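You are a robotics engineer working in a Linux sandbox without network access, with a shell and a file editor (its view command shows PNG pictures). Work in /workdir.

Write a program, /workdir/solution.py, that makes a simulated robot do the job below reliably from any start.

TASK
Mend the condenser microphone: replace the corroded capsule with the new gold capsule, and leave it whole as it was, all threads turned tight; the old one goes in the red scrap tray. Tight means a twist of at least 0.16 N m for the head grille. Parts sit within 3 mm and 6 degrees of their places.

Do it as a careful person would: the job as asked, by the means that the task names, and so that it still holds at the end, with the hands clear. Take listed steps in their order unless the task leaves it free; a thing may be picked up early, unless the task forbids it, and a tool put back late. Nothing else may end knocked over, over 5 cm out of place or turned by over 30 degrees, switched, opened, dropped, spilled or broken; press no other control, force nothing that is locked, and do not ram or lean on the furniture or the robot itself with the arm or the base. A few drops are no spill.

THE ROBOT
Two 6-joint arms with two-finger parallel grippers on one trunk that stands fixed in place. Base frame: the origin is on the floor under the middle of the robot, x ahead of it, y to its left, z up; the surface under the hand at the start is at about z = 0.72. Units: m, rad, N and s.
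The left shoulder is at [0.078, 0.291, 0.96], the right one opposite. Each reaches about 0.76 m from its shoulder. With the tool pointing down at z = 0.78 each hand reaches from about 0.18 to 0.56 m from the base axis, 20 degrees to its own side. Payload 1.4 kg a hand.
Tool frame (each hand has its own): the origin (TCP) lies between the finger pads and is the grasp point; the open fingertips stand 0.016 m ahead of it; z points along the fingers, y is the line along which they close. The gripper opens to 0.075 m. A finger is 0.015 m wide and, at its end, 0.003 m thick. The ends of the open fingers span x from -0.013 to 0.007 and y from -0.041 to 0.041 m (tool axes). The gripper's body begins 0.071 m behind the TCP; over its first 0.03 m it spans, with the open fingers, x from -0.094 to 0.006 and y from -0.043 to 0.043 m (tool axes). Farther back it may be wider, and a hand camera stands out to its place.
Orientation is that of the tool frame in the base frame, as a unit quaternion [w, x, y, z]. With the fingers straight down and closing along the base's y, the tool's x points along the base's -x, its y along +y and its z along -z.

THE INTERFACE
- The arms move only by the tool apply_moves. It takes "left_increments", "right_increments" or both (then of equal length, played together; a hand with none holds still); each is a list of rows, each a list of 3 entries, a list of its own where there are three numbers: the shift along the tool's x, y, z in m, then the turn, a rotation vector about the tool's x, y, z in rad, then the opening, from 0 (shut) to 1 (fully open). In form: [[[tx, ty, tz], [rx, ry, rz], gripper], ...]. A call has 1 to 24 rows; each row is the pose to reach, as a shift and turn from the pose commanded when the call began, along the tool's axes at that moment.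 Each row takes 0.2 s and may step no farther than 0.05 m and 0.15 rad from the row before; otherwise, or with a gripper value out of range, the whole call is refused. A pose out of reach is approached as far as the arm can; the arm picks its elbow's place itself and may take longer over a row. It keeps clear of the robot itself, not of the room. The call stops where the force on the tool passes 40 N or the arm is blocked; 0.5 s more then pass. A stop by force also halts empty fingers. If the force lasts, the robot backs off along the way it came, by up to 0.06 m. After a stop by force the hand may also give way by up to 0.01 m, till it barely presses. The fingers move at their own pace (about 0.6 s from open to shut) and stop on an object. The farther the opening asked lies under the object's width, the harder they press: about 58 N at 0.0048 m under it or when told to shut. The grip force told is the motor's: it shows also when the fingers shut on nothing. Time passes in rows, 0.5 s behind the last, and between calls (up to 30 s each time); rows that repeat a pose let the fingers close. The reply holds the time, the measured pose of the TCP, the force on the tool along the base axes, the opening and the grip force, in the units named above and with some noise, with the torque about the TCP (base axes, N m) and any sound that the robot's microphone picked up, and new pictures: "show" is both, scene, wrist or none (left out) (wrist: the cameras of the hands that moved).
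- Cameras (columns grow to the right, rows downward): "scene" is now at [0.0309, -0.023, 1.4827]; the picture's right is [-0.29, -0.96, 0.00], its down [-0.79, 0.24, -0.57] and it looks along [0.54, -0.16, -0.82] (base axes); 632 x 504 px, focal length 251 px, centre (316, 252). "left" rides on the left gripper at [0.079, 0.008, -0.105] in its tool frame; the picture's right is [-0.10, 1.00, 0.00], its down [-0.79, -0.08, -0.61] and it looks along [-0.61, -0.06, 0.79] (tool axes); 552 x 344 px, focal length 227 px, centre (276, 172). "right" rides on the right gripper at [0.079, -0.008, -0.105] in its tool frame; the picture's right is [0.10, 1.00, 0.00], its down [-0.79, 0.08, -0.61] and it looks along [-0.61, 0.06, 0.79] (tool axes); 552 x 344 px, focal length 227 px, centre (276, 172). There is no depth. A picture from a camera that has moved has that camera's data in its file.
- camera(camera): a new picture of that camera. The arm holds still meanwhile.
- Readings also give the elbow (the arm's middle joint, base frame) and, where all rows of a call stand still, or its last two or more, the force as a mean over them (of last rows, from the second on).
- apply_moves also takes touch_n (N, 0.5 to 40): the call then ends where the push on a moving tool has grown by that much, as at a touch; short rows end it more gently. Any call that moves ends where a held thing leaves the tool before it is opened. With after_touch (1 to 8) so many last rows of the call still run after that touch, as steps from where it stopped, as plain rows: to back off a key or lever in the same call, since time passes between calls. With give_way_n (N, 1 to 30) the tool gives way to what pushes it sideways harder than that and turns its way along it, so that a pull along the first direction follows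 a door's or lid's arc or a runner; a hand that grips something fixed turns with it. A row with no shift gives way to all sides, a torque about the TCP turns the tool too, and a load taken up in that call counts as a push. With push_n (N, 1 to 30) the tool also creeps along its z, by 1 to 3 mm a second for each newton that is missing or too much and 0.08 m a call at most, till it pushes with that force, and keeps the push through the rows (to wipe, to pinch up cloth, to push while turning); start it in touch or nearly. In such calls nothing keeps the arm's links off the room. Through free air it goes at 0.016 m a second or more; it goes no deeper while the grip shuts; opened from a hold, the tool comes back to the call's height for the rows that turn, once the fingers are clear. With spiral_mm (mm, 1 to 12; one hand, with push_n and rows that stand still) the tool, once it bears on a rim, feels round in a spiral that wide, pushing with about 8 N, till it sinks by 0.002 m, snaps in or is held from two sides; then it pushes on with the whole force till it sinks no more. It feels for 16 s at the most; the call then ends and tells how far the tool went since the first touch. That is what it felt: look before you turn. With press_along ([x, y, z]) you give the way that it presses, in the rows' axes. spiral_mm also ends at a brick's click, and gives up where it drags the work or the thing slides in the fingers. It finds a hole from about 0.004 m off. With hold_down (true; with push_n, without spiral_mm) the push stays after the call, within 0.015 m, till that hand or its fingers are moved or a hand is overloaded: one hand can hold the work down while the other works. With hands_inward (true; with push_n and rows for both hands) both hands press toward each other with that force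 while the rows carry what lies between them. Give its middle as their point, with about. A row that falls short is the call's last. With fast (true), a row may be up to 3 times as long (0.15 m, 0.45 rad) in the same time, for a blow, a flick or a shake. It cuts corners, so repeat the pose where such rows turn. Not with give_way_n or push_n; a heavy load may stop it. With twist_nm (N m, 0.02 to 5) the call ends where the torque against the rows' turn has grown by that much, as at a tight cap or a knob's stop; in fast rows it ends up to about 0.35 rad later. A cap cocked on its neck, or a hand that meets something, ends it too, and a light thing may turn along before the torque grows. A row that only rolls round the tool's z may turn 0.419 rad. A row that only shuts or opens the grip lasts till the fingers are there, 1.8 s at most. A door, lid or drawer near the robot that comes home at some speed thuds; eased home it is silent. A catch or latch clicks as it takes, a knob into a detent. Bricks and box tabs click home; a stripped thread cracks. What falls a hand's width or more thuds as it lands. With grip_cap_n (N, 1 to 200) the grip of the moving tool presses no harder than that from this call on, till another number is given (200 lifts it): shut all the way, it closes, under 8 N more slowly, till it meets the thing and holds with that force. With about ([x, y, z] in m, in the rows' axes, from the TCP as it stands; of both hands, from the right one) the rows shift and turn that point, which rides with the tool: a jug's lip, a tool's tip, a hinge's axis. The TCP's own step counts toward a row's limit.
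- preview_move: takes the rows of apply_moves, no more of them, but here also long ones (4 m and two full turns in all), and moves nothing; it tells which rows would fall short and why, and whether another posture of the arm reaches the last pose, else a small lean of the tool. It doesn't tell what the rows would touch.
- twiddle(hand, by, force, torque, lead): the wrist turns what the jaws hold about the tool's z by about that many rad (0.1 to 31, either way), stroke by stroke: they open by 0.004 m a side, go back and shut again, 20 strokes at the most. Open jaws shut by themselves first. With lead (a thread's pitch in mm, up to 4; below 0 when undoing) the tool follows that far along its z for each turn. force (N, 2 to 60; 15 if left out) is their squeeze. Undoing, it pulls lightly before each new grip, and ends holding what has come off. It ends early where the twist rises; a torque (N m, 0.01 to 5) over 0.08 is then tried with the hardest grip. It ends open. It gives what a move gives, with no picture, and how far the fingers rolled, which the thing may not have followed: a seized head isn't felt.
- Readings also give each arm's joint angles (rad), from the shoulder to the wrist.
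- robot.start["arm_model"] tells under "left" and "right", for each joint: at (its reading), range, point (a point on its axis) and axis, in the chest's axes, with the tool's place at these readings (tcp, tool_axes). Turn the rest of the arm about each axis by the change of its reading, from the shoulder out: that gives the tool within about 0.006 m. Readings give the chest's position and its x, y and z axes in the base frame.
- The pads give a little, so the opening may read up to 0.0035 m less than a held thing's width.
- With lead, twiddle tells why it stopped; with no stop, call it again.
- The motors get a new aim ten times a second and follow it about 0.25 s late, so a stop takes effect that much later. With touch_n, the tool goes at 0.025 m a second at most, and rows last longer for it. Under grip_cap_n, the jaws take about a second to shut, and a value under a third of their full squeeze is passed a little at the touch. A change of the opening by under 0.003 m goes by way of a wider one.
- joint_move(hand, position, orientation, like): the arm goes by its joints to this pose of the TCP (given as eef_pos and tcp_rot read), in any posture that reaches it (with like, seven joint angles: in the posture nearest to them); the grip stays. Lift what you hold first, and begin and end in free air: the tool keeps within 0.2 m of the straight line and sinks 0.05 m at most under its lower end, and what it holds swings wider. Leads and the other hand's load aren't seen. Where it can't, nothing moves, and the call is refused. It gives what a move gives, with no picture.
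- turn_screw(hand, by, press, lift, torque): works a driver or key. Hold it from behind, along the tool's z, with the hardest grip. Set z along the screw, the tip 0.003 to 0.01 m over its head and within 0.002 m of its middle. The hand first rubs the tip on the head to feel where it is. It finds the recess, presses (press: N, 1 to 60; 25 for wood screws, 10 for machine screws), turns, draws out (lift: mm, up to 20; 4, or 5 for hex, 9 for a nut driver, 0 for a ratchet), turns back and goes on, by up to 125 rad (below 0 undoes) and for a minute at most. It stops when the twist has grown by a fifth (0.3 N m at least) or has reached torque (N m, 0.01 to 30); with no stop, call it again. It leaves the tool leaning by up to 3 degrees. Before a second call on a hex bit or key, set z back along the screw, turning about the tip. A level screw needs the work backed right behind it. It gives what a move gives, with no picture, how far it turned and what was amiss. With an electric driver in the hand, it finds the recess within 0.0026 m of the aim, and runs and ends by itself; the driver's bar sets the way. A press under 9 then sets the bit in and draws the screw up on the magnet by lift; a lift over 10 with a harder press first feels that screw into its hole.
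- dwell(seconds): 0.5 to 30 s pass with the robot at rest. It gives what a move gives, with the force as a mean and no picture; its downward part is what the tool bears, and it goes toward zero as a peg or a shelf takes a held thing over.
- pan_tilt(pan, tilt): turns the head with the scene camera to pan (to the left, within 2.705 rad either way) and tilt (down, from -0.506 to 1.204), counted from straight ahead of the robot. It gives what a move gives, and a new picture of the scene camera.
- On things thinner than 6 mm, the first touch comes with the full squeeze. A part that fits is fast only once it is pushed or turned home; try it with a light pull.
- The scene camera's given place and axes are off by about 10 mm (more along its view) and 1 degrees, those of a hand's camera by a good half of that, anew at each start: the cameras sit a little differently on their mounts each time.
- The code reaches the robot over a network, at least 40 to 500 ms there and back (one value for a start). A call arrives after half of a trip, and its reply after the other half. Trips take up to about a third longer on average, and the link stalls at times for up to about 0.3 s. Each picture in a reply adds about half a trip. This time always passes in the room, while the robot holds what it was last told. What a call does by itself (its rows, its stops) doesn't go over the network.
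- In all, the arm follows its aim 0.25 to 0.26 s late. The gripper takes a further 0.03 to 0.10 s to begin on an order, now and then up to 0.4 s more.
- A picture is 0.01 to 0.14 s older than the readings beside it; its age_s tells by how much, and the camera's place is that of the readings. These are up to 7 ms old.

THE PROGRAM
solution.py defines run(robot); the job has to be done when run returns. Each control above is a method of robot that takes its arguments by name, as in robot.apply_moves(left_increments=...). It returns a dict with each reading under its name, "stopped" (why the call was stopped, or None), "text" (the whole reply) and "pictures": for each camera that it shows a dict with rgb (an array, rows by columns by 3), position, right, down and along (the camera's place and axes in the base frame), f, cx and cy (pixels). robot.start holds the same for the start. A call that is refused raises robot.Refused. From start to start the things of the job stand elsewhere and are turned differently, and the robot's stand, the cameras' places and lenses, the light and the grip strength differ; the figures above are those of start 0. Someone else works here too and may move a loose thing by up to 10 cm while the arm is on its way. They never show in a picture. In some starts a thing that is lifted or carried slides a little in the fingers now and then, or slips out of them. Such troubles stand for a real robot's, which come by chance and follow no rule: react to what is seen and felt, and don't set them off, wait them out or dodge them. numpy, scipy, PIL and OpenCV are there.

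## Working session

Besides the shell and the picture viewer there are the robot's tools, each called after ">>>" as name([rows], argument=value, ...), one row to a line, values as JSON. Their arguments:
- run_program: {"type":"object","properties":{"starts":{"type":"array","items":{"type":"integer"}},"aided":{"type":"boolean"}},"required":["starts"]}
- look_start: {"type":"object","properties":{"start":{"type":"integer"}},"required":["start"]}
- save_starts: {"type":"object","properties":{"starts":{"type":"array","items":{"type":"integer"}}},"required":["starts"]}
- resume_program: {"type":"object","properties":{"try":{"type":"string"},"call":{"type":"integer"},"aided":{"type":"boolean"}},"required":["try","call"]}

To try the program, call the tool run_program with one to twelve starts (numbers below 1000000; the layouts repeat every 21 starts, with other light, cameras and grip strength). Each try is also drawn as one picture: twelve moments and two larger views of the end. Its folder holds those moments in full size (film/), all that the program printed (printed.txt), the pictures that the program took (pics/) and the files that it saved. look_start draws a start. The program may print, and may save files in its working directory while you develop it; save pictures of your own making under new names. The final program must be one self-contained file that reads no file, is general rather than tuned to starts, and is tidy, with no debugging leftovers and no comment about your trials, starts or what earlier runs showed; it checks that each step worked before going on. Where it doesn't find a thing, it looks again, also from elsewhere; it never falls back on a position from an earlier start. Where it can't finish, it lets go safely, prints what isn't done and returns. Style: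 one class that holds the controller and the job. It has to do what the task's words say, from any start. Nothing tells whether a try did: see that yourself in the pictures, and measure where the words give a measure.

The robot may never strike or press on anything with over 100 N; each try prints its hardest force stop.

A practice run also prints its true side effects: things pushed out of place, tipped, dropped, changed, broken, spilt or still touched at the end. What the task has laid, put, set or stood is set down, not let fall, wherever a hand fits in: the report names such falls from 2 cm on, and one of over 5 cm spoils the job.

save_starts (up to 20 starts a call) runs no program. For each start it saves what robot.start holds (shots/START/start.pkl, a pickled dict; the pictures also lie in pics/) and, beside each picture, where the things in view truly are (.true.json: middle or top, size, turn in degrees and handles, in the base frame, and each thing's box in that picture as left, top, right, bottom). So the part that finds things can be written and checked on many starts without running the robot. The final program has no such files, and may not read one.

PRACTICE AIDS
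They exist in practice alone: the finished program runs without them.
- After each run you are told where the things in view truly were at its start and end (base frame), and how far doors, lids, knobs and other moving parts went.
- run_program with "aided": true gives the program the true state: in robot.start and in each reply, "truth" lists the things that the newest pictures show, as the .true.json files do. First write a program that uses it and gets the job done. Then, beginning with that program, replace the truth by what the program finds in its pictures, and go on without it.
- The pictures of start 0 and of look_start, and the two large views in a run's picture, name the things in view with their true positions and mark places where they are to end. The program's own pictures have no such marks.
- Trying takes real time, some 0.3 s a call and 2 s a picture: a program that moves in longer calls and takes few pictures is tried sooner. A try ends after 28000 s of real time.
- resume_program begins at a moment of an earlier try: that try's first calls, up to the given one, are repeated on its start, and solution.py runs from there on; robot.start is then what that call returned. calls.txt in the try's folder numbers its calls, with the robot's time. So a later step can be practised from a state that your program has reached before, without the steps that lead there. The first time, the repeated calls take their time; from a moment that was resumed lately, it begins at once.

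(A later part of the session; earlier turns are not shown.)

```bash
cd /workdir; wc -l sol/*.py dev/*.py; cat sol/00_head.py sol/10_kin.py sol/20_motion.py
```

```text
   159 sol/00_head.py
    86 sol/10_kin.py
   140 sol/20_motion.py
   157 sol/30_calib.py
   174 sol/40_fit.py
   272 sol/50_find.py
   218 sol/60_plan.py
   474 sol/70_job.py
    15 dev/apex.py
    75 dev/ba.py
    57 dev/base.py
    67 dev/base2.py
    13 dev/crop.py
    34 dev/data.py
    88 dev/devkit.py
    44 dev/devkit_old.py
    37 dev/dims.py
    29 dev/e1.py
    33 dev/e2.py
    20 dev/e3.py
    26 dev/e4.py
    17 dev/e5.py
    35 dev/errfit.py
     3 dev/job.py
    32 dev/kin.py
     7 dev/load.py
    15 dev/mont.py
    21 dev/plat.py
    22 dev/reach.py
    52 dev/replay.py
     5 dev/res.py
    10 dev/sv.py
    16 dev/tcal.py
    23 dev/viz.py
    22 dev/x1.py
    23 dev/x10.py
    31 dev/x11.py
    10 dev/x12.py
    18 dev/x13.py
    16 dev/x2.py
    35 dev/x3.py
    34 dev/x4.py
    25 dev/x5.py
    33 dev/x6.py
    23 dev/x7.py
     5 dev/x8.py
    14 dev/x9.py
  2765 total
"""Mend the condenser microphone: swap its corroded capsule for the gold one."""
from types import SimpleNamespace as Record

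import cv2
import numpy as np
from scipy import ndimage
from scipy.optimize import least_squares
from scipy.spatial import cKDTree
from scipy.spatial.transform import Rotation

UP = np.array([0.0, 0.0, 1.0])
TABLE = 0.72
FULL_OPEN = 0.075
JOINTS = [0, 1, 3, 4, 5, 6]
# How far friction lets each joint rest from its command (rad).
FRICTION = np.array([0.008, 0.025, 0.024, 0.027, 0.019, 0.017])
# How far the command must lead the readings to bear the arm's own weight, until that has been measured.
DROOP = np.array([0, -0.005, -0.006, 0, 0, 0])
STIFFNESS = np.array([75.0, 75.0, 75.0, 10.0, 10.0, 10.0])
SHOULDER, ROLL = np.eye(6)[1], np.eye(6)[5]
# Signs with which the joints' dithers largely cancel at the tool.
DITHER = np.array([1, 1, -1, 1, 1, 1])
FINGERTIP = np.array([0.003, 0.0395, 0.016])
# Tool poses (x, y, z, yaw, lean) of the left hand for its calibration; mirrored for the right.
SURVEY = [(0.27, 0.22, 0.97, -0.2, 0.15), (0.30, 0.05, 0.99, -0.3, 0.5), (0.36, 0.03, 0.97, 0.6, 0.3),
          (0.46, 0.08, 0.99, 0.1, 0.65), (0.47, 0.16, 0.97, -0.6, 0.4), (0.36, 0.20, 1.05, -0.9, 0.7),
          (0.35, 0.14, 0.98, 0.1, 0.75), (0.32, 0.28, 1.05, 0.5, 0.7), (0.43, 0.30, 0.97, 0.4, 0.3),
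          (0.48, 0.36, 0.99, -0.3, 0.7), (0.42, 0.42, 0.97, -0.9, 0.35), (0.30, 0.42, 0.98, -0.7, 0.6),
          (0.25, 0.45, 0.98, 0.0, 0.2)]
LOOKOUTS = [[SURVEY[0], SURVEY[2], SURVEY[10]], [(0.3, 0.1, 0.96, 1.0, 0.1), (0.3, 0.4, 0.96, -1.3, 0.0), SURVEY[1]],
            [SURVEY[4], SURVEY[8], SURVEY[12]]]
# The wrist rolls about a line this far beside the TCP, so the grille is turned there.
ROLL_AXIS = np.array([-0.044, 0.0, -0.009])

# Outline of one finger, y counted from its pad, and of the gripper's body (tool axes).
FINGER = np.array([(0.005, 0, 0.016), (0.005, 0.003, 0.016), (-0.003, 0, 0.016), (0.006, 0.017, -0.045),
                   (0.006, 0.028, -0.066), (-0.02, 0, -0.003), (-0.094, 0, -0.07)])
PALM = np.array([(x, y, z) for x in (-0.094, 0.008) for y in (-0.046, 0.046) for z in (-0.11, -0.063)])

# Brightness, yellowness and glitter of the surfaces, the table's being (1, 0, 0); a mirror's edges are not used.
TONES = dict(table=(1.0, 0, 0), black=(0.33, 0, 0), green=(0.36, 0, 0), mesh=(0.4, 0, 0), steel=(0.85, 0, 0),
             band=(0.7, 0, 0), dome=(0.9, 0, 1), white=(1.05, 0, 0), gold=(0.75, 0.7, 0), brass=(0.4, 0.35, 0),
             hole=(0.45, 0.1, 0), mirror=(np.nan, 0, 0))
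# Things are made of frustums: surface (or side/ends), radius at each end, and the ends (a number is a height on the axis).
BODY = [("black", 0.0458, 0.0458, 0.0023, 0.0138), ("black", 0.0302, 0.0302, 0.0138, 0.0407),
        ("steel/mirror", 0.026, 0.026, 0.0407, 0.098), ("black", 0.0262, 0.0262, 0.0824, 0.086),
        ("gold", 0.0227, 0.0227, 0.098, 0.1037), ("gold", 0.0227, 0.0222, 0.1037, 0.1049),
        ("white", 0.0113, 0.0113, 0.1049, 0.113), ("hole", 0.0064, 0.0064, 0.113, 0.1131)]
# Corners of the knob on the microphone's side, with x toward its front.
KNOB = np.array([(x, y, z) for x in (-0.008, 0.008) for y in (0.046, 0.058) for z in (0.027, 0.043)])
GRILLE = [("band", 0.0265, 0.0265, -0.0333, -0.0196), ("mesh", 0.0265, 0.0263, -0.0196, 0.0215),
          ("band", 0.0263, 0.0258, 0.0215, 0.0307), ("dome", 0.0258, 0.0258, 0.0307, 0.0308)]
STEM = [("gold", 0.0055, 0.0055, -0.0315, -0.0241), ("black", 0.0097, 0.0097, -0.0241, -0.021),
        ("black", 0.0097, 0.005, -0.021, -0.015)]
DISC = (0.01665, 0.01665, (0, -0.0041, 0), (0, 0.0041, 0))
# Heights over the table of the middles of the screwed-down grille and of the seated capsule's disc.
GRILLE_SEAT, CAPSULE_SEAT = 0.1313, 0.1378
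WHOLE = BODY[:4] + [(name, first, last, low + GRILLE_SEAT, high + GRILLE_SEAT) for name, first, last, low, high in GRILLE]
# Ways to rest on the table: height of the thing's origin, its tilt, and how many headings look different.
CAPSULE_RESTS = [(0.0317, (0, 0, 0), 8), (0.0063, (1.70, 0, 0), 16), (0.01685, (0, 1.21, 0), 16)]
GRILLE_RESTS = [(0.0333, (0, 0, 0), 1), (0.0265, (np.pi / 2, 0, 0), 16), (0.0333, (np.pi, 0, 0), 1)]
# The height of the grille's foot where it meets the boss, and where it sits on the start of the thread.
BOSS_TOP, THREAD_START = 0.105, 0.1033
SOCKET_TOP, THREAD_TURN = 0.113, 6 * np.pi
# Twists (N m): one that counts as tight, with a margin over what is asked, and one that only the thread's end bears.
TIGHT, DEAD_STOP = 0.25, 0.55
# The microphone's weight (N), and the farthest from the shoulder that the wrist stands upright over it with ease.
MIC_WEIGHT, EASY_REACH = 11.5, 0.493
TRAY = np.array([0.13, 0.11, 0.025])

# The share of a thing's edges that a picture must show for the thing to count as seen.
FAIR_FIT = 0.47
CELL = 0.004
GRID = np.stack(np.meshgrid(np.arange(0.16, 0.8, CELL), np.arange(-0.56, 0.68, CELL), [0.0], indexing="ij"), -1)[:, :, 0]


def unit(v):
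    v = np.asarray(v, float)
    return v / np.maximum(np.linalg.norm(v, axis=-1, keepdims=True), 1e-12)


def wrap(angle, period=2 * np.pi):
    return (angle + period / 2) % period - period / 2


def ramp(value, zero, one):
    return np.clip((value - zero) / (one - zero), 0, 1)


def lattice(*axes):
    return np.stack(np.meshgrid(*axes, indexing="ij"), -1).reshape(-1, len(axes))


def cross(a, b):
    return np.stack([a[..., 1] * b[..., 2] - a[..., 2] * b[..., 1],
                     a[..., 2] * b[..., 0] - a[..., 0] * b[..., 2],
                     a[..., 0] * b[..., 1] - a[..., 1] * b[..., 0]], -1)


def turn(rotvec):
    return cv2.Rodrigues(np.array(rotvec, float))[0]


def rotvec_of(matrix):
    return Rotation.from_matrix(matrix).as_rotvec()


def heading(angle):
    return np.array([np.cos(angle), np.sin(angle), 0.0])


def bearing(v):
    return np.arctan2(v[1], v[0])


def wires(corners, count=5):
    """Points along all lines between the corners."""
    return np.vstack([np.linspace(a, b, count) for i, a in enumerate(corners) for b in corners[:i]])


def tool_axes(yaw, lean=0.0, roll=0.0):
    """Fingers down, leaning by lean toward the heading yaw; the camera trails on the other side."""
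    return turn([0, 0, yaw]) @ turn([0, -lean, 0]) @ np.diag([-1.0, 1.0, -1.0]) @ turn([0, 0, roll])


FINGER_WIRES, PALM_WIRES = wires(FINGER), wires(PALM, 4)


class MicrophoneMender:
    """Controller for the two soft arms, and the repair job done with them."""

    class Trouble(Exception):
        """The job cannot go on."""

    class Setback(Trouble):
        """A step went wrong; what is known has been updated, and it may be tried again."""

    def __init__(self, robot):
        self.robot = robot
        self.state = robot.start
        self.arms = {side: self.make_arm(side) for side in ("left", "right")}
        self.left = self.arms["left"]
        self.mic = self.make_thing("microphone", BODY, "dark", [(0.0, (0, 0, 0), 1)], heart=0.012)
        self.grille = self.make_thing("grille", GRILLE, "dark", GRILLE_RESTS, heart=-0.024, on="thread", width=0.05, squeeze=30,
                                      opening=0.075, seat=THREAD_START + 0.0333, play=(0.0005, 0.01, 0.015, 0.01))
        self.old, self.gold = (
            self.make_thing(name, STEM + [(colour,) + DISC], stain, CAPSULE_RESTS, on=on, width=0.0325, squeeze=200,
                            opening=0.054, seat=CAPSULE_SEAT, play=(0.004, 0.06, 0.1, 0.012))
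            for name, colour, stain, on in (("corroded capsule", "green", "dark", "mic"), ("gold capsule", "brass/gold", "gold", "lost")))
        self.things = [self.mic, self.grille, self.old, self.gold]
        self.tray = Record(p=None, R=None)
        self.level = TABLE
        self.table = np.ones(GRID.shape[:2], bool)
        self.clutter = np.zeros((0, 3))
        self.facing = None
        self.wound, self.jammed, self.draws = THREAD_TURN, False, 0
        self.heard = ""
        self.doubt = 0
        self.random = np.random.default_rng(0)

    # ------------------------------------------------------------------ kinematics

    def make_arm(self, side):
        start = self.robot.start
        model = start["arm_model"][side]
        chest, axes = np.array(start["chest position"]), np.array(start["chest axes"]).T
        arm = Record(
            side=side,
            at=np.array(model["at"])[JOINTS],
            limits=np.array(model["range"])[JOINTS],
            points=np.array(model["point"])[JOINTS] @ axes.T + chest,
            axes=unit(np.array(model["axis"])[JOINTS] @ axes.T),
            tcp=axes @ model["tcp"] + chest,
            tcp_axes=Rotation.from_matrix(axes @ np.array(model["tool_axes"]).T).as_matrix(),
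            offsets=np.zeros(6),
            shift=np.zeros(3),
            droop=DROOP,
            calibrated=False,
            jolted=False,
            load=None,
            grip=min(1.0, start[side + "_width"] / FULL_OPEN))
        picture = start["pictures"][side]
        p, R = self.read_pose(arm, start)
        arm.camera_at = R.T @ (picture["position"] - p)
        arm.camera_axes = Rotation.from_matrix(R.T @ self.picture_axes(picture)).as_matrix()
        arm.command = self.joints(arm, start)
        return arm

    @staticmethod
    def picture_axes(picture):
        return np.array([picture["right"], picture["down"], picture["along"]]).T

    @staticmethod
    def read_pose(arm, reply):
        w, x, y, z = reply[arm.side + "_tcp_rot"]
        return np.array(reply[arm.side + "_eef_pos"]), Rotation.from_quat([x, y, z, w]).as_matrix()

    @staticmethod
    def chain(arm, q):
        """Tool pose, Jacobian and joint places for the given joint angles."""
        R, t = np.eye(3), np.zeros(3)
        places, axes = np.empty((6, 3)), np.empty((6, 3))
        for i in range(6):
            places[i], axes[i] = R @ arm.points[i] + t, R @ arm.axes[i]
            R = R @ turn(arm.axes[i] * (q[i] - arm.at[i]))
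            t = places[i] - R @ arm.points[i]
        p = R @ arm.tcp + t
        return p, R @ arm.tcp_axes, np.vstack([cross(axes, p - places).T, axes.T]), places

    def joints(self, arm, reply=None):
        """Joint readings, sharpened with the finer reading of the tool pose."""
        reply = reply or self.state
        q = np.array(reply[arm.side + "_joint angles"])[JOINTS]
        p, R, J, _ = self.chain(arm, q)
        p_read, R_read = self.read_pose(arm, reply)
        weight = np.repeat([5.0, 0.75], 3)
        Jw = J * weight[:, None]
        gap = weight * np.r_[p_read - p, rotvec_of(R_read @ R.T)]
        return q + np.linalg.solve(Jw.T @ Jw + np.eye(6), Jw.T @ gap)

    def pose(self, arm, q=None):
        """Where the tool truly is at these joint readings (by default the present ones)."""
        p, R = self.chain(arm, (self.joints(arm) if q is None else q) + arm.offsets)[:2]
        return p + arm.shift, R

    def solve(self, arm, p, R, seed=None, margin=0.04):
        """Joint readings that truly put the tool at this pose, or None."""
        if seed is None:
            swing = bearing(p - arm.points[0]) - bearing(arm.tcp - arm.points[0])
            seed = [arm.at[0] + swing * arm.axes[0, 2], 1.0, 1.5, 0.4, 1.57, 0.0]
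        q = np.array(seed, float)
        weight = np.repeat([1.0, 0.2], 3)
        for _ in range(40):
            p_now, R_now, J, _ = self.chain(arm, q + arm.offsets)
            gap = weight * np.r_[p - arm.shift - p_now, cv2.Rodrigues(R @ R_now.T)[0].ravel()]
            if np.abs(gap).max() < 2e-5:
                return q
            Jw = J * weight[:, None]
            step = np.linalg.solve(Jw.T @ Jw + 1e-5 * np.eye(6), Jw.T @ gap)
            moved = np.clip(q + step * min(1.0, 0.5 / np.abs(step).max()),
                            arm.limits[:, 0] + margin, arm.limits[:, 1] - margin)
            if np.abs(moved - q).max() < 1e-5:
                break
            q = moved
        return None

    # ------------------------------------------------------------------ motion

    def call(self, name, **arguments):
        reply = getattr(self.robot, name)(**arguments)
        if "left_eef_pos" in reply:
            self.state = reply
        self.heard += str(reply.get("heard", ""))
        return reply

    def play(self, arm, path, grip=None, show=None, **options):
        """Command these joint angles row by row. grip is one opening, or one for each row."""
        grips = np.broadcast_to(arm.grip if grip is None else grip, len(path))
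        path = np.clip(path, arm.limits[:, 0] + 0.003, arm.limits[:, 1] - 0.003)
        longest = np.array([0.045, 0.14]) * (3 if options.get("fast") else 1)
        steps, about = [], np.array(options.get("about", np.zeros(3)))
        for before, q, opening in zip(np.vstack([arm.command, path]), path, grips):
            speed = self.chain(arm, (before + q) / 2)[2] @ (q - before)
            count = 1 + int(np.max(np.linalg.norm(speed.reshape(2, 3), axis=1) / longest))
            steps += [(part, float(opening)) for part in np.linspace(before, q, count + 1)[1:]]
        while steps:
            p0, R0 = self.chain(arm, arm.command)[:2]
            rows = []
            for q, opening in steps[:24]:
                p, R = self.chain(arm, q)[:2]
                rows.append([(R0.T @ (p + R @ about - p0) - about).tolist(), rotvec_of(R0.T @ R).tolist(), opening])
            steps = steps[24:]
            if show and not steps:
                options["show"] = show
            reply = self.call("apply_moves", **{arm.side + "_increments": rows}, **options)
            arm.command, arm.grip = q, opening
            halted = reply["stopped"] or any("out of reach" in key for key in reply)
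            if halted:
                arm.command, arm.jolted = self.joints(arm), "twist_nm" not in options
            if arm.load and (reply[arm.side + "_width"] < 0.004 or "left the tool" in str(halted)):
                thing, arm.load = arm.load, None
                thing.p, thing.on = None, "lost"
                raise self.Setback(f"the {thing.name} slipped out of the fingers")
            if halted and "twist_nm" in options:
                break
            if halted:
                raise self.Setback(f"the {arm.side} arm was stopped: {reply['stopped'] or 'a pose was out of reach'}")
        return reply

    def sweep(self, arm, corners, step=0.035):
        """Rows along a joint path from the present command, eased at both ends."""
        corners = np.vstack([arm.command, corners])
        lengths = [0.0]
        for a, b in zip(corners, corners[1:]):
            speeds = [self.chain(arm, a + (b - a) * t)[2] @ (b - a) for t in (0.0, 0.5, 1.0)]
            lengths.append(1e-6 + max(max(np.linalg.norm(v[:3]) / step, np.linalg.norm(v[3:]) / (3.5 * step)) for v in speeds))
        along = np.cumsum(lengths)
        pace = np.ones(int(along[-1]) + 3)
        pace[[0, -1]] = 0.5
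        marks = np.cumsum(pace) / pace.sum() * along[-1]
        return np.array([np.interp(marks, along, column) for column in corners.T]).T

    def travel(self, arm, corners, step=0.035, hold=2, **options):
        path = self.sweep(arm, corners, step)
        return self.play(arm, np.vstack([path] + [path[-1]] * hold), **options)

    def shake_in(self, arm, q, chosen=1):
        """Come to rest at a command with a fading dither, which takes the chosen joints' friction out."""
        sizes = np.linspace(1.5, 0.7, 20) * np.tile([1, 1, -1, -1], 5)
        self.play(arm, [q + FRICTION * DITHER * chosen * size for size in sizes] + [q, q], fast=True)

    def settle(self, arm, q, tolerance=0.001, tries=3):
        """Bring the joint readings to q."""
        for _ in range(tries):
            self.shake_in(arm, q + arm.droop)
            miss = q - self.joints(arm)
            arm.droop = np.clip(arm.droop + 0.6 * miss, -0.05, 0.05)
            gap = self.chain(arm, q)[2] @ miss
            if np.linalg.norm(gap[:3] * [1, 1, 0.4]) < tolerance and np.linalg.norm(gap[3:]) < 8 * tolerance:
                break

    def glide(self, arm, path, hold=2, **options):
        """Follow joint readings closely, each joint led by its own friction."""
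        path = np.vstack([self.joints(arm), path])
        lead = 0.9 * FRICTION * np.tanh(np.diff(path, axis=0) / 0.002)
        rows = path[1:] + arm.droop + lead
        return self.play(arm, np.vstack([rows] + [rows[-1]] * hold + [path[-1] + arm.droop]), **options)

    def set_grip(self, arm, width, force=None, **options):
        if force:
            options["grip_cap_n"] = force
        return self.play(arm, [arm.command] * (4 if width == 0 else 2), np.clip(width / FULL_OPEN, 0, 1), **options)

    def way_out(self, arm, q, rise, pivot=np.zeros(3), spacing=0.01, upward=False):
        """Joint readings that lift a load, or draw the empty hand back; it leans about the pivot to spare its reach."""
        p, R = self.pose(arm, q)
        way = UP if upward or arm.load else -R[:, 2]
        pivot = self.foot(arm) if arm.load else pivot
        lean = np.r_[0, 0, 0, unit(cross(p - arm.points[0], UP))]
        low, high = np.minimum(arm.limits[:, 0] + 0.04, q), np.maximum(arm.limits[:, 1] - 0.04, q)
        low[2], path = min(0.8, q[2]), [q]
        for height in np.linspace(0, rise, 2 + int(rise / spacing))[1:]:
            for _ in range(3):
                p_now, R_now, J, _ = self.chain(arm, q + arm.offsets)
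                J[:3] += cross(J[3:].T, R_now @ pivot).T
                gap = np.r_[p + way * height + (R - R_now) @ pivot - arm.shift - p_now, rotvec_of(R @ R_now.T)]
                step, tip = np.linalg.solve(J.T @ J + 1e-7 * np.eye(6), J.T @ np.c_[gap, lean]).T
                needs = (np.clip(q + step, low, high) - q - step) / (tip + 1e-9)
                q = np.clip(q + step + tip * np.clip(needs[2:4].max(), 0, 0.5), low, high)
            path.append(q)

    @staticmethod
    def foot(arm):
        """The middle of the load's lower end, in the tool's axes."""
        return arm.hold.p + arm.hold.R[:, 2] * arm.load.shape.skin[:, 2].min()

    def lever(self, arm, q):
        """How far the tool sinks for each radian of the shoulder."""
        return -self.chain(arm, q)[2][2, 1]

    def lower(self, arm, depth):
        """Sink by the shoulder alone, so that the other joints stay where friction holds them."""
        q = self.joints(arm)
        start, end = (arm.command + SHOULDER * (q[1] + arm.droop[1] + lead - arm.command[1])
                      for lead in (0.7 * FRICTION[1], FRICTION[1] + depth / self.lever(arm, q)))
        self.play(arm, np.vstack([np.linspace(start, end, 2 + int(depth / 0.003)), end]))

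    def press(self, arm, force):
        """Push straight down with about this force on what the tool rests on."""
        q = self.joints(arm)
        give = -force * self.chain(arm, q)[2][2] / STIFFNESS
        end = q + arm.droop + give + SHOULDER * FRICTION
        self.play(arm, np.vstack([np.linspace(arm.command, end, 6)[1:], end]))

    def wiggle(self, arm):
        """Stir the tool round in a small spiral by the wrist."""
        centre, angles = arm.command, np.arange(20) * np.pi / 3
        sizes = FRICTION[3:5] + np.linspace(0.003, 0.018, 20)[:, None]
        rows = np.tile(centre, (22, 1))
        rows[:20, 3:5] += sizes * np.c_[np.cos(angles), np.sin(angles)]
        self.play(arm, rows, fast=True)

    def relax(self, arm):
        self.play(arm, [self.joints(arm) + arm.droop] * 2)
```

```bash
cd /workdir; cat sol/30_calib.py sol/40_fit.py
```

```text
    # ------------------------------------------------------------------ self-calibration

    def view_of(self, camera, reply):
        """A picture with the best known place of its camera."""
        picture = reply["pictures"][camera]
        view = Record(camera=camera, rgb=np.asarray(picture["rgb"]), f=picture["f"],
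                      centre=np.array([picture["cx"], picture["cy"]], float),
                      q=self.joints(self.arms[camera], reply), width=reply[camera + "_width"], load=[])
        self.place_view(view)
        return view

    def place_view(self, view):
        arm = self.arms[view.camera]
        view.tool_p, view.tool_R = self.pose(arm, view.q)
        view.p, view.R = view.tool_p + view.tool_R @ arm.camera_at, view.tool_R @ arm.camera_axes

    @staticmethod
    def project(view, points):
        local = (points - view.p) @ view.R
        return view.centre + view.f * local[..., :2] / np.maximum(local[..., 2:], 1e-3)

    @staticmethod
    def local_rays(view, pixels):
        flat = (np.asarray(pixels, float) - view.centre) / view.f
        return unit(np.concatenate([flat, np.ones_like(flat[..., :1])], -1))

    def find_fingertips(self, arm, views):
        """The tips of the open fingers in the hand's pictures, and a mask of the gripper."""
        light = np.percentile([view.rgb.mean(2) for view in views], 80, axis=0).astype(np.float32)
        mounted = Record(p=arm.camera_at, R=arm.camera_axes, f=views[0].f, centre=views[0].centre)
        tips, levels = [], []
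        for u, v in self.project(mounted, FINGERTIP * [[1, -1, 1], [1, 1, 1]]).astype(int):
            patch = cv2.resize(light[v - 35:v + 45, u - 45:u + 45], None, fx=4, fy=4, interpolation=cv2.INTER_LINEAR)
            levels.append((np.percentile(patch, 3) + np.percentile(patch, 70)) / 2)
            labels, _ = ndimage.label(patch < levels[-1])
            finger = np.bincount(labels[-1], minlength=2)[1:].argmax() + 1
            rows, columns = np.nonzero(labels == finger)
            if len(rows) == 0:
                raise self.Trouble(f"the {arm.side} camera does not show its fingers")
            end = rows < rows.min() + 8
            tips.append([u - 45 + (columns[end].mean() + 0.5) / 4, v - 35 + rows.min() / 4])
        gripper = cv2.dilate((light < np.mean(levels)).astype(np.uint8), np.ones((9, 9), np.uint8))
        return np.array(tips), gripper

    def match_views(self, views, gripper):
        """Pairs of rays that meet the same spot of the room from two views."""
        sift = cv2.SIFT_create(1500, contrastThreshold=0.015)
        rays, marks = [], []
        for view in views:
            keys, mark = sift.detectAndCompute(cv2.cvtColor(view.rgb, cv2.COLOR_RGB2GRAY), 1 - gripper)
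            mark = np.zeros((0, 128), np.float32) if mark is None else mark
            rays.append(self.local_rays(view, np.array([key.pt for key in keys]).reshape(-1, 2) + 0.25))
            marks.append(np.sqrt(mark / mark.sum(1, keepdims=True)))
        matches = []
        for a in range(len(views)):
            for b in range(a):
                if min(len(rays[a]), len(rays[b])) < 20:
                    continue
                likeness = marks[a] @ marks[b].T
                best = likeness.argmax(1)
                second, first = np.sqrt(np.maximum(2 - 2 * np.partition(likeness, -2, 1)[:, -2:], 0)).T
                keep = (likeness.argmax(0)[best] == np.arange(len(best))) & (first < 0.75 * second)
                ra, rb = rays[a][keep], rays[b][best[keep]]
                normal = unit(cross(views[b].p - views[a].p, ra @ views[a].R.T))
                keep = np.abs((normal * (rb @ views[b].R.T)).sum(1)) < 0.15
                ra, rb = ra[keep], rb[keep]
                if len(ra) < 15:
                    continue
                _, agree = cv2.findEssentialMat(ra[:, :2] / ra[:, 2:], rb[:, :2] / rb[:, 2:], np.eye(3),
                                                cv2.RANSAC, 0.999, 1.0 / views[a].f)
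                if agree is not None and agree.sum() >= 12:
                    keep = np.flatnonzero(agree)
                    keep = keep[::1 + len(keep) // 120]
                    matches.append((a, b, ra[keep], rb[keep]))
        return matches

    def fit_calibration(self, arm, views):
        """Joint offsets and camera mount that make the views agree; returns the agreeing share."""
        tips, gripper = self.find_fingertips(arm, views)
        matches = self.match_views(views, gripper)
        if len(matches) < len(views):
            return 0.0
        f = views[0].f
        spread = np.r_[0.002, 0.012, 0.012, 0.04, 0.04, 0.04, [0.005] * 3, [0.008] * 3,
                       np.tile([0.0008, 0.0012, 0.0012, 0.002, 0.002, 0.002], len(views))]

        def mount(x):
            return arm.camera_at + x[6:9], turn(x[9:12]) @ arm.camera_axes

        def misses(x):
            at, axes = mount(x)
            cameras = []
            for view, slack in zip(views, x[12:].reshape(-1, 6)):
                p, R = self.chain(arm, view.q + x[:6] + slack)[:2]
                cameras.append((p + R @ at, R @ axes))
            out = []
            for a, b, ra, rb in matches:
                base = cameras[b][0] - cameras[a][0]
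                ra, rb = ra @ cameras[a][1].T, rb @ cameras[b][1].T
                na, nb = cross(base, ra), cross(base, rb)
                out.append(f * (na * rb).sum(1) / np.sqrt((na ** 2).sum(1) + (nb ** 2).sum(1) + 1e-6))
            return np.concatenate(out)

        def residuals(z, scale):
            x = np.r_[z, np.zeros(len(spread) - len(z))] * spread
            at, axes = mount(x)
            mounted = Record(p=at, R=axes, f=f, centre=views[0].centre)
            tip_miss = self.project(mounted, FINGERTIP * [[1, -1, 1], [1, 1, 1]]) - tips
            miss = misses(x) / scale
            return np.r_[np.sign(miss) * np.sqrt(np.log1p(miss ** 2)) * 0.6, tip_miss.ravel() / 0.3, z]

        z = np.zeros(12)
        for scale in (6.0, 1.5):
            z = least_squares(residuals, z, args=(scale,), max_nfev=15).x
        z = least_squares(residuals, np.r_[z, np.zeros(len(spread) - 12)], args=(0.4,), max_nfev=10).x
        x = z * spread
        agreeing = np.mean(np.abs(misses(x)) < 0.7)
        if agreeing > 0.75:
            arm.offsets, (arm.camera_at, arm.camera_axes) = x[:6], mount(x)
            arm.calibrated = True
            for view in views:
                self.place_view(view)
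            arm.landmarks = np.vstack([self.triangulate(views[a], views[b], ra, rb) for a, b, ra, rb in matches])
        return agreeing

    @staticmethod
    def triangulate(first, second, first_rays, second_rays):
        """The spots where well separated pairs of rays meet."""
        a, b, base = first_rays @ first.R.T, second_rays @ second.R.T, second.p - first.p
        normal = cross(a, b)
        size = np.linalg.norm(normal, axis=1) + 1e-9
        depth = (cross(base, b) * normal).sum(1) / size ** 2
        return (first.p + depth[:, None] * a)[(size > 0.15) & (depth > 0.05) & (np.abs(normal @ base) < 0.003 * size)]

    def table_colour(self, views):
        spots = lattice(np.arange(0.28, 0.56, 0.01), np.arange(-0.4, 0.45, 0.01), [TABLE])
        colours = np.vstack([self.sample(view.rgb, pixels)[(pixels[:, 1] < 0.85 * view.centre[1]) & np.all(
            (pixels > 2) & (pixels < 2 * view.centre - 2), axis=1)] for view in views for pixels in [self.project(view, spots)]])
        return np.maximum(np.median(colours, axis=0), 5)

    def survey_joints(self, arm, x, y, z, yaw, lean):
        sign = 1 if arm.side == "left" else -1
        return self.solve(arm, np.array([x, sign * y, z]), tool_axes(sign * yaw, lean))

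    def calibrate(self, arm):
        """Look round from above the table and learn where the hand and its camera truly are."""
        views = []
        for rise in (0.0, 0.03):
            for x, y, z, yaw, lean in SURVEY:
                q = self.survey_joints(arm, x, y, z + rise, yaw, lean)
                if q is not None:
                    views.append(self.view_of(arm.side, self.travel(arm, q, hold=3, grip=1.0, show="wrist")))
            if self.fit_calibration(arm, views) > 0.75:
                arm.white = self.table_colour(views)
                return [self.develop(view) for view in views]
        raise self.Trouble(f"the {arm.side} hand could not be calibrated")

    # ------------------------------------------------------------------ fitting shapes to pictures

    @staticmethod
    def make_shape(frustums):
        surfaces, first, last, *ends = zip(*frustums)
        start, end = (np.array([UP * spot if np.isscalar(spot) else spot for spot in spots]) for spots in ends)
        length, axes = np.linalg.norm(end - start, axis=1), unit(end - start)
        skin = []
        for a, b, axis, near, far in zip(start, end, axes, first, last):
            across = unit(cross(axis, np.array([1.0, 0, 0])))
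            for share in np.linspace(0, 1, 2 + int(np.linalg.norm(b - a) / 0.012)):
                radius = near + (far - near) * share
                skin += [a + (b - a) * share + turn(axis * angle) @ across * radius
                         for angle in np.linspace(0, 2 * np.pi, 8 if radius < 0.012 else 20, endpoint=False)]
        return Record(start=start, axis=axes, length=length, radius=np.array(first), skin=np.array(skin),
                      round=np.all(axes[:, 2] > 0.99),
                      slope=(np.array(last) - first) / length,
                      tone=np.array([TONES[name.split("/")[part]] for part in (0, -1, -1) for name in surfaces]))

    def make_thing(self, name, frustums, stain, rests, heart=0.0, on="lost", **handling):
        """heart is the height over its origin at which the thing shows its stain best."""
        return Record(name=name, shape=self.make_shape(frustums), stain=stain, rests=rests, heart=heart,
                      p=None, R=np.eye(3), on=on, home=False, **handling)

    def develop(self, view):
        """Add to a view its colours relative to the table's, their gradients, and where the hand hides it."""
        height, width = view.rgb.shape[:2]

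        def distance_from(*solids):
            mask = np.ones((height, width), np.uint8)
            for corners in solids:
                pixels = self.project(view, view.tool_p + corners @ view.tool_R.T) - 0.5
                cv2.fillConvexPoly(mask, cv2.convexHull(np.round(pixels).astype(np.int32)), 0)
            return cv2.distanceTransform(mask, cv2.DIST_L2, 3) - cv2.distanceTransform(1 - mask, cv2.DIST_L2, 3)

        finger = FINGER + [0, view.width / 2, 0]
        view.off_palm = distance_from(PALM)
        view.off_hand = distance_from(PALM, finger, finger * [1, -1, 1])
        view.colour = cv2.GaussianBlur((view.rgb / self.arms[view.camera].white).astype(np.float32), (0, 0), 0.6)
        tones = view.colour @ np.float32([[1 / 3, 1], [1 / 3, 0], [1 / 3, -1]])
        view.slopes = np.dstack([cv2.Scharr(tones, -1, 1, 0, scale=1 / 32), cv2.Scharr(tones, -1, 0, 1, scale=1 / 32)])
        view.soft_slopes = 1.5 * cv2.GaussianBlur(view.slopes, (0, 0), 1.3)
        return view

    @staticmethod
    def sample(image, pixels):
        """The image's values at these places; 0 outside it."""
        flat = np.clip(pixels.reshape(-1, 2) - 0.5, -9, 9999).astype(np.float32)
        grid = np.pad(flat, ((0, 1024 - len(flat) % 1024), (0, 0))).reshape(-1, 1024, 2)
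        values = cv2.remap(image, grid, None, cv2.INTER_LINEAR).reshape(-1, *image.shape[2:])
        return values[:len(flat)].reshape(pixels.shape[:-1] + image.shape[2:])

    @staticmethod
    def cast(things, eye, rays):
        """Distance and tone of the first surface that each ray meets (inf and the table's if none)."""
        depths, tones = [np.full((len(rays), 1), 9.0)], [[TONES["table"]]]
        for thing in things:
            shape = thing.shape
            origin, way = (eye - thing.p) @ thing.R - shape.start, rays @ thing.R
            level, climb = (origin * shape.axis).sum(1), way @ shape.axis.T + 1e-9
            radius, flare = shape.radius + shape.slope * level, shape.slope * climb
            a = 1 - climb ** 2 - flare ** 2 + 1e-9
            b = way @ origin.T - level * climb - radius * flare
            c = (origin ** 2).sum(1) - level ** 2 - radius ** 2
            t = np.array([(-b - np.sqrt(np.maximum(b * b - a * c, 0))) / a, -level / climb, (shape.length - level) / climb])
            inside = (t > 0) & (np.abs(level + t * climb - shape.length / 2) < shape.length / 2 + 1e-6)
            depths.extend(np.where(inside & ((a * t + 2 * b) * t + c < 1e-9), t, np.inf))
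            tones.append(shape.tone)
        depths = np.hstack(depths)
        return depths.min(1), np.vstack(tones)[depths.argmin(1)]

    def outline(self, view, thing, others, spacing=2.0):
        """The visible edges of a thing: points in its own frame, their normals and the contrast across them."""
        shape, eye = thing.shape, (view.p - thing.p) @ thing.R
        points, tangents = [], []
        for start, axis, length, radius, slope in zip(shape.start, shape.axis, shape.length, shape.radius, shape.slope):
            level = (eye - start) @ axis
            toward = eye - start - level * axis + 1e-7
            u, v = unit(toward), unit(cross(axis, toward))
            pitch = spacing * np.linalg.norm(eye - start) / view.f
            for s in (0, length):
                count = 6 + int(2 * np.pi * (radius + slope * s) / pitch)
                angle = np.arange(count)[:, None] * 2 * np.pi / count
                points.append(start + s * axis + (radius + slope * s) * (np.cos(angle) * u + np.sin(angle) * v))
                tangents.append(np.cos(angle) * v - np.sin(angle) * u)
            cosine = (radius + slope * level) / np.linalg.norm(toward)
            for side in (-1, 1) if abs(cosine) < 1 else ():
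                out = cosine * u + side * np.sqrt(1 - cosine ** 2) * v
                s = np.arange(pitch / 2, length, pitch)[:, None]
                points.append(start + s * axis + (radius + slope * s) * out)
                tangents.append(np.tile(axis + slope * out, (len(s), 1)))
        points, tangents = np.vstack(points), np.vstack(tangents)
        spots = thing.p + points @ thing.R.T
        pixels = self.project(view, spots)
        along = unit(self.project(view, spots + 1e-4 * tangents @ thing.R.T) - pixels)
        normals = along[:, ::-1] * [1, -1]
        probes = np.vstack([pixels - 0.6 * normals, pixels, pixels + 0.6 * normals])
        depth, tone = self.cast([thing, *others, *view.load], view.p, self.local_rays(view, probes) @ view.R.T)
        depth, tone = depth.reshape(3, -1), tone.reshape(3, -1, 3)
        off_hand = self.sample(view.off_hand, pixels)
        in_tool = (spots - view.tool_p) @ view.tool_R
        before_finger = (off_hand < -3) & (np.abs(in_tool[:, 1]) < view.width / 2) & (in_tool[:, 2] < 0.04)
        tone[(depth > 8) & before_finger] = TONES["black"]
        contrast, either_way = (tone[2] - tone[0])[:, :2], tone[2, :, 2] != tone[0, :, 2]
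        contrast[either_way] = 0.3, 0
        contrast[:, 0] *= np.where(np.abs(contrast[:, 1]) > 0.3, 0.3, 1)
        size = np.linalg.norm(contrast, axis=1)
        before_finger &= np.abs(contrast[:, 1]) > 0.3
        keep = ((depth[1] > np.linalg.norm(spots - view.p, axis=1) - 0.0015) & (size > 0.25)
                & ((off_hand > 2.5) | before_finger) & (self.sample(view.off_palm, pixels) > 2.5))
        probe = (normals[:, :, None] * unit(contrast)[:, None, :]).reshape(-1, 4)
        return Record(points=points[keep], normals=normals[keep], probe=probe[keep], either_way=either_way[keep],
                      weight=np.minimum(size[keep] / 0.6, 1))

    def find_edges(self, view, edges, pixels, reach):
        """How far along its normal the picture's edge lies from each point, and how clear it is (0 to 1)."""
        offsets = np.arange(-reach - 0.5, reach + 0.6, 0.5)
        normals = edges.normals[:, None, None]
        grid = pixels[:, None, None] + offsets[:, None, None] * normals + np.arange(-2, 3)[:, None] * normals[..., ::-1] * [1, -1]
        slope = (self.sample(view.soft_slopes if reach > 3 else view.slopes, grid).mean(2) * edges.probe[:, None]).sum(2)
        slope = np.where(edges.either_way[:, None], np.abs(slope), slope)
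        middle = slope[:, 1:-1]
        peaks = np.where((middle >= slope[:, :-2]) & (middle > slope[:, 2:]), middle, 0)
        best = (peaks * np.exp(-(offsets[1:-1] / reach) ** 2)).argmax(1)
        rows = np.arange(len(best))
        left, top, right = (slope[rows, best + k] for k in range(3))
        shift = np.clip((right - left) / np.maximum(2 * top - left - right, 1e-6) / 4, -0.25, 0.25)
        return offsets[best + 1] + shift, np.clip((peaks[rows, best] - 0.02) / 0.04, 0, 1)

    def fit(self, thing, views, slack, others=(), axes=np.eye(3)):
        """A copy of the thing moved onto its edges in the views; slack is the doubt in its place and turn."""
        thing = Record(**vars(thing))
        p0, R0, frame = thing.p, thing.R, np.kron(np.eye(2), axes)
        for reach in (5, 3, 2, 2):
            found = []
            for view in views:
                edges = self.outline(view, thing, others)
                if len(edges.points):
                    pixels = self.project(view, thing.p + edges.points @ thing.R.T)
                    offset, clarity = self.find_edges(view, edges, pixels, reach)
                    found.append((view, edges, (pixels * edges.normals).sum(1) + offset, clarity))
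            thing.support, thing.seen = 0.0, sum(edges.weight.sum() for _, edges, _, _ in found)
            for _ in range(4 if found else 0):
                normal = frame @ np.diag(np.power(slack, -2.0)) @ frame.T
                pull = normal @ np.r_[p0 - thing.p, rotvec_of(R0 @ thing.R.T)]
                thing.support = 0.0
                for view, edges, target, clarity in found:
                    arms = edges.points @ thing.R.T
                    local = (thing.p + arms - view.p) @ view.R
                    flat = (local[:, :2] / local[:, 2:] * edges.normals).sum(1)
                    miss = target - edges.normals @ view.centre - view.f * flat
                    by_shift = view.f / local[:, 2:] * np.c_[edges.normals, -flat] @ view.R.T
                    J = np.c_[by_shift, cross(arms, by_shift)]
                    weight = edges.weight * clarity / (1 + (miss / (0.35 * reach)) ** 2) ** 2
                    normal, pull = normal + J.T @ (J * weight[:, None]), pull + J.T @ (weight * miss)
                    thing.support += (edges.weight * clarity)[np.abs(miss) < 1.2].sum() / (thing.seen + 5)
                step = np.linalg.solve(normal, pull)
                thing.p, thing.R = thing.p + step[:3], turn(step[3:]) @ thing.R
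            if thing.shape.round:
                thing.R = turn(cross(R0[:, 2], thing.R[:, 2])) @ R0
        return thing

    def slide(self, thing, views, shifts, others=()):
        """The shift that lays the thing's edges best on the views', and a score for it."""
        scores, total = np.zeros(len(shifts)), 5.0
        for view in views:
            edges = self.outline(view, thing, others, spacing=3.0)
            pixels = self.project(view, (thing.p + edges.points @ thing.R.T) + shifts[:, None])
            slope = (self.sample(view.soft_slopes, pixels) * edges.probe).sum(2)
            slope = np.where(edges.either_way, np.abs(slope), slope)
            scores += np.clip(slope / 0.1, -0.5, 1) * (self.sample(view.off_hand, pixels) > 2) @ edges.weight
            total += edges.weight.sum()
        return shifts[scores.argmax()], scores.max() / total
```

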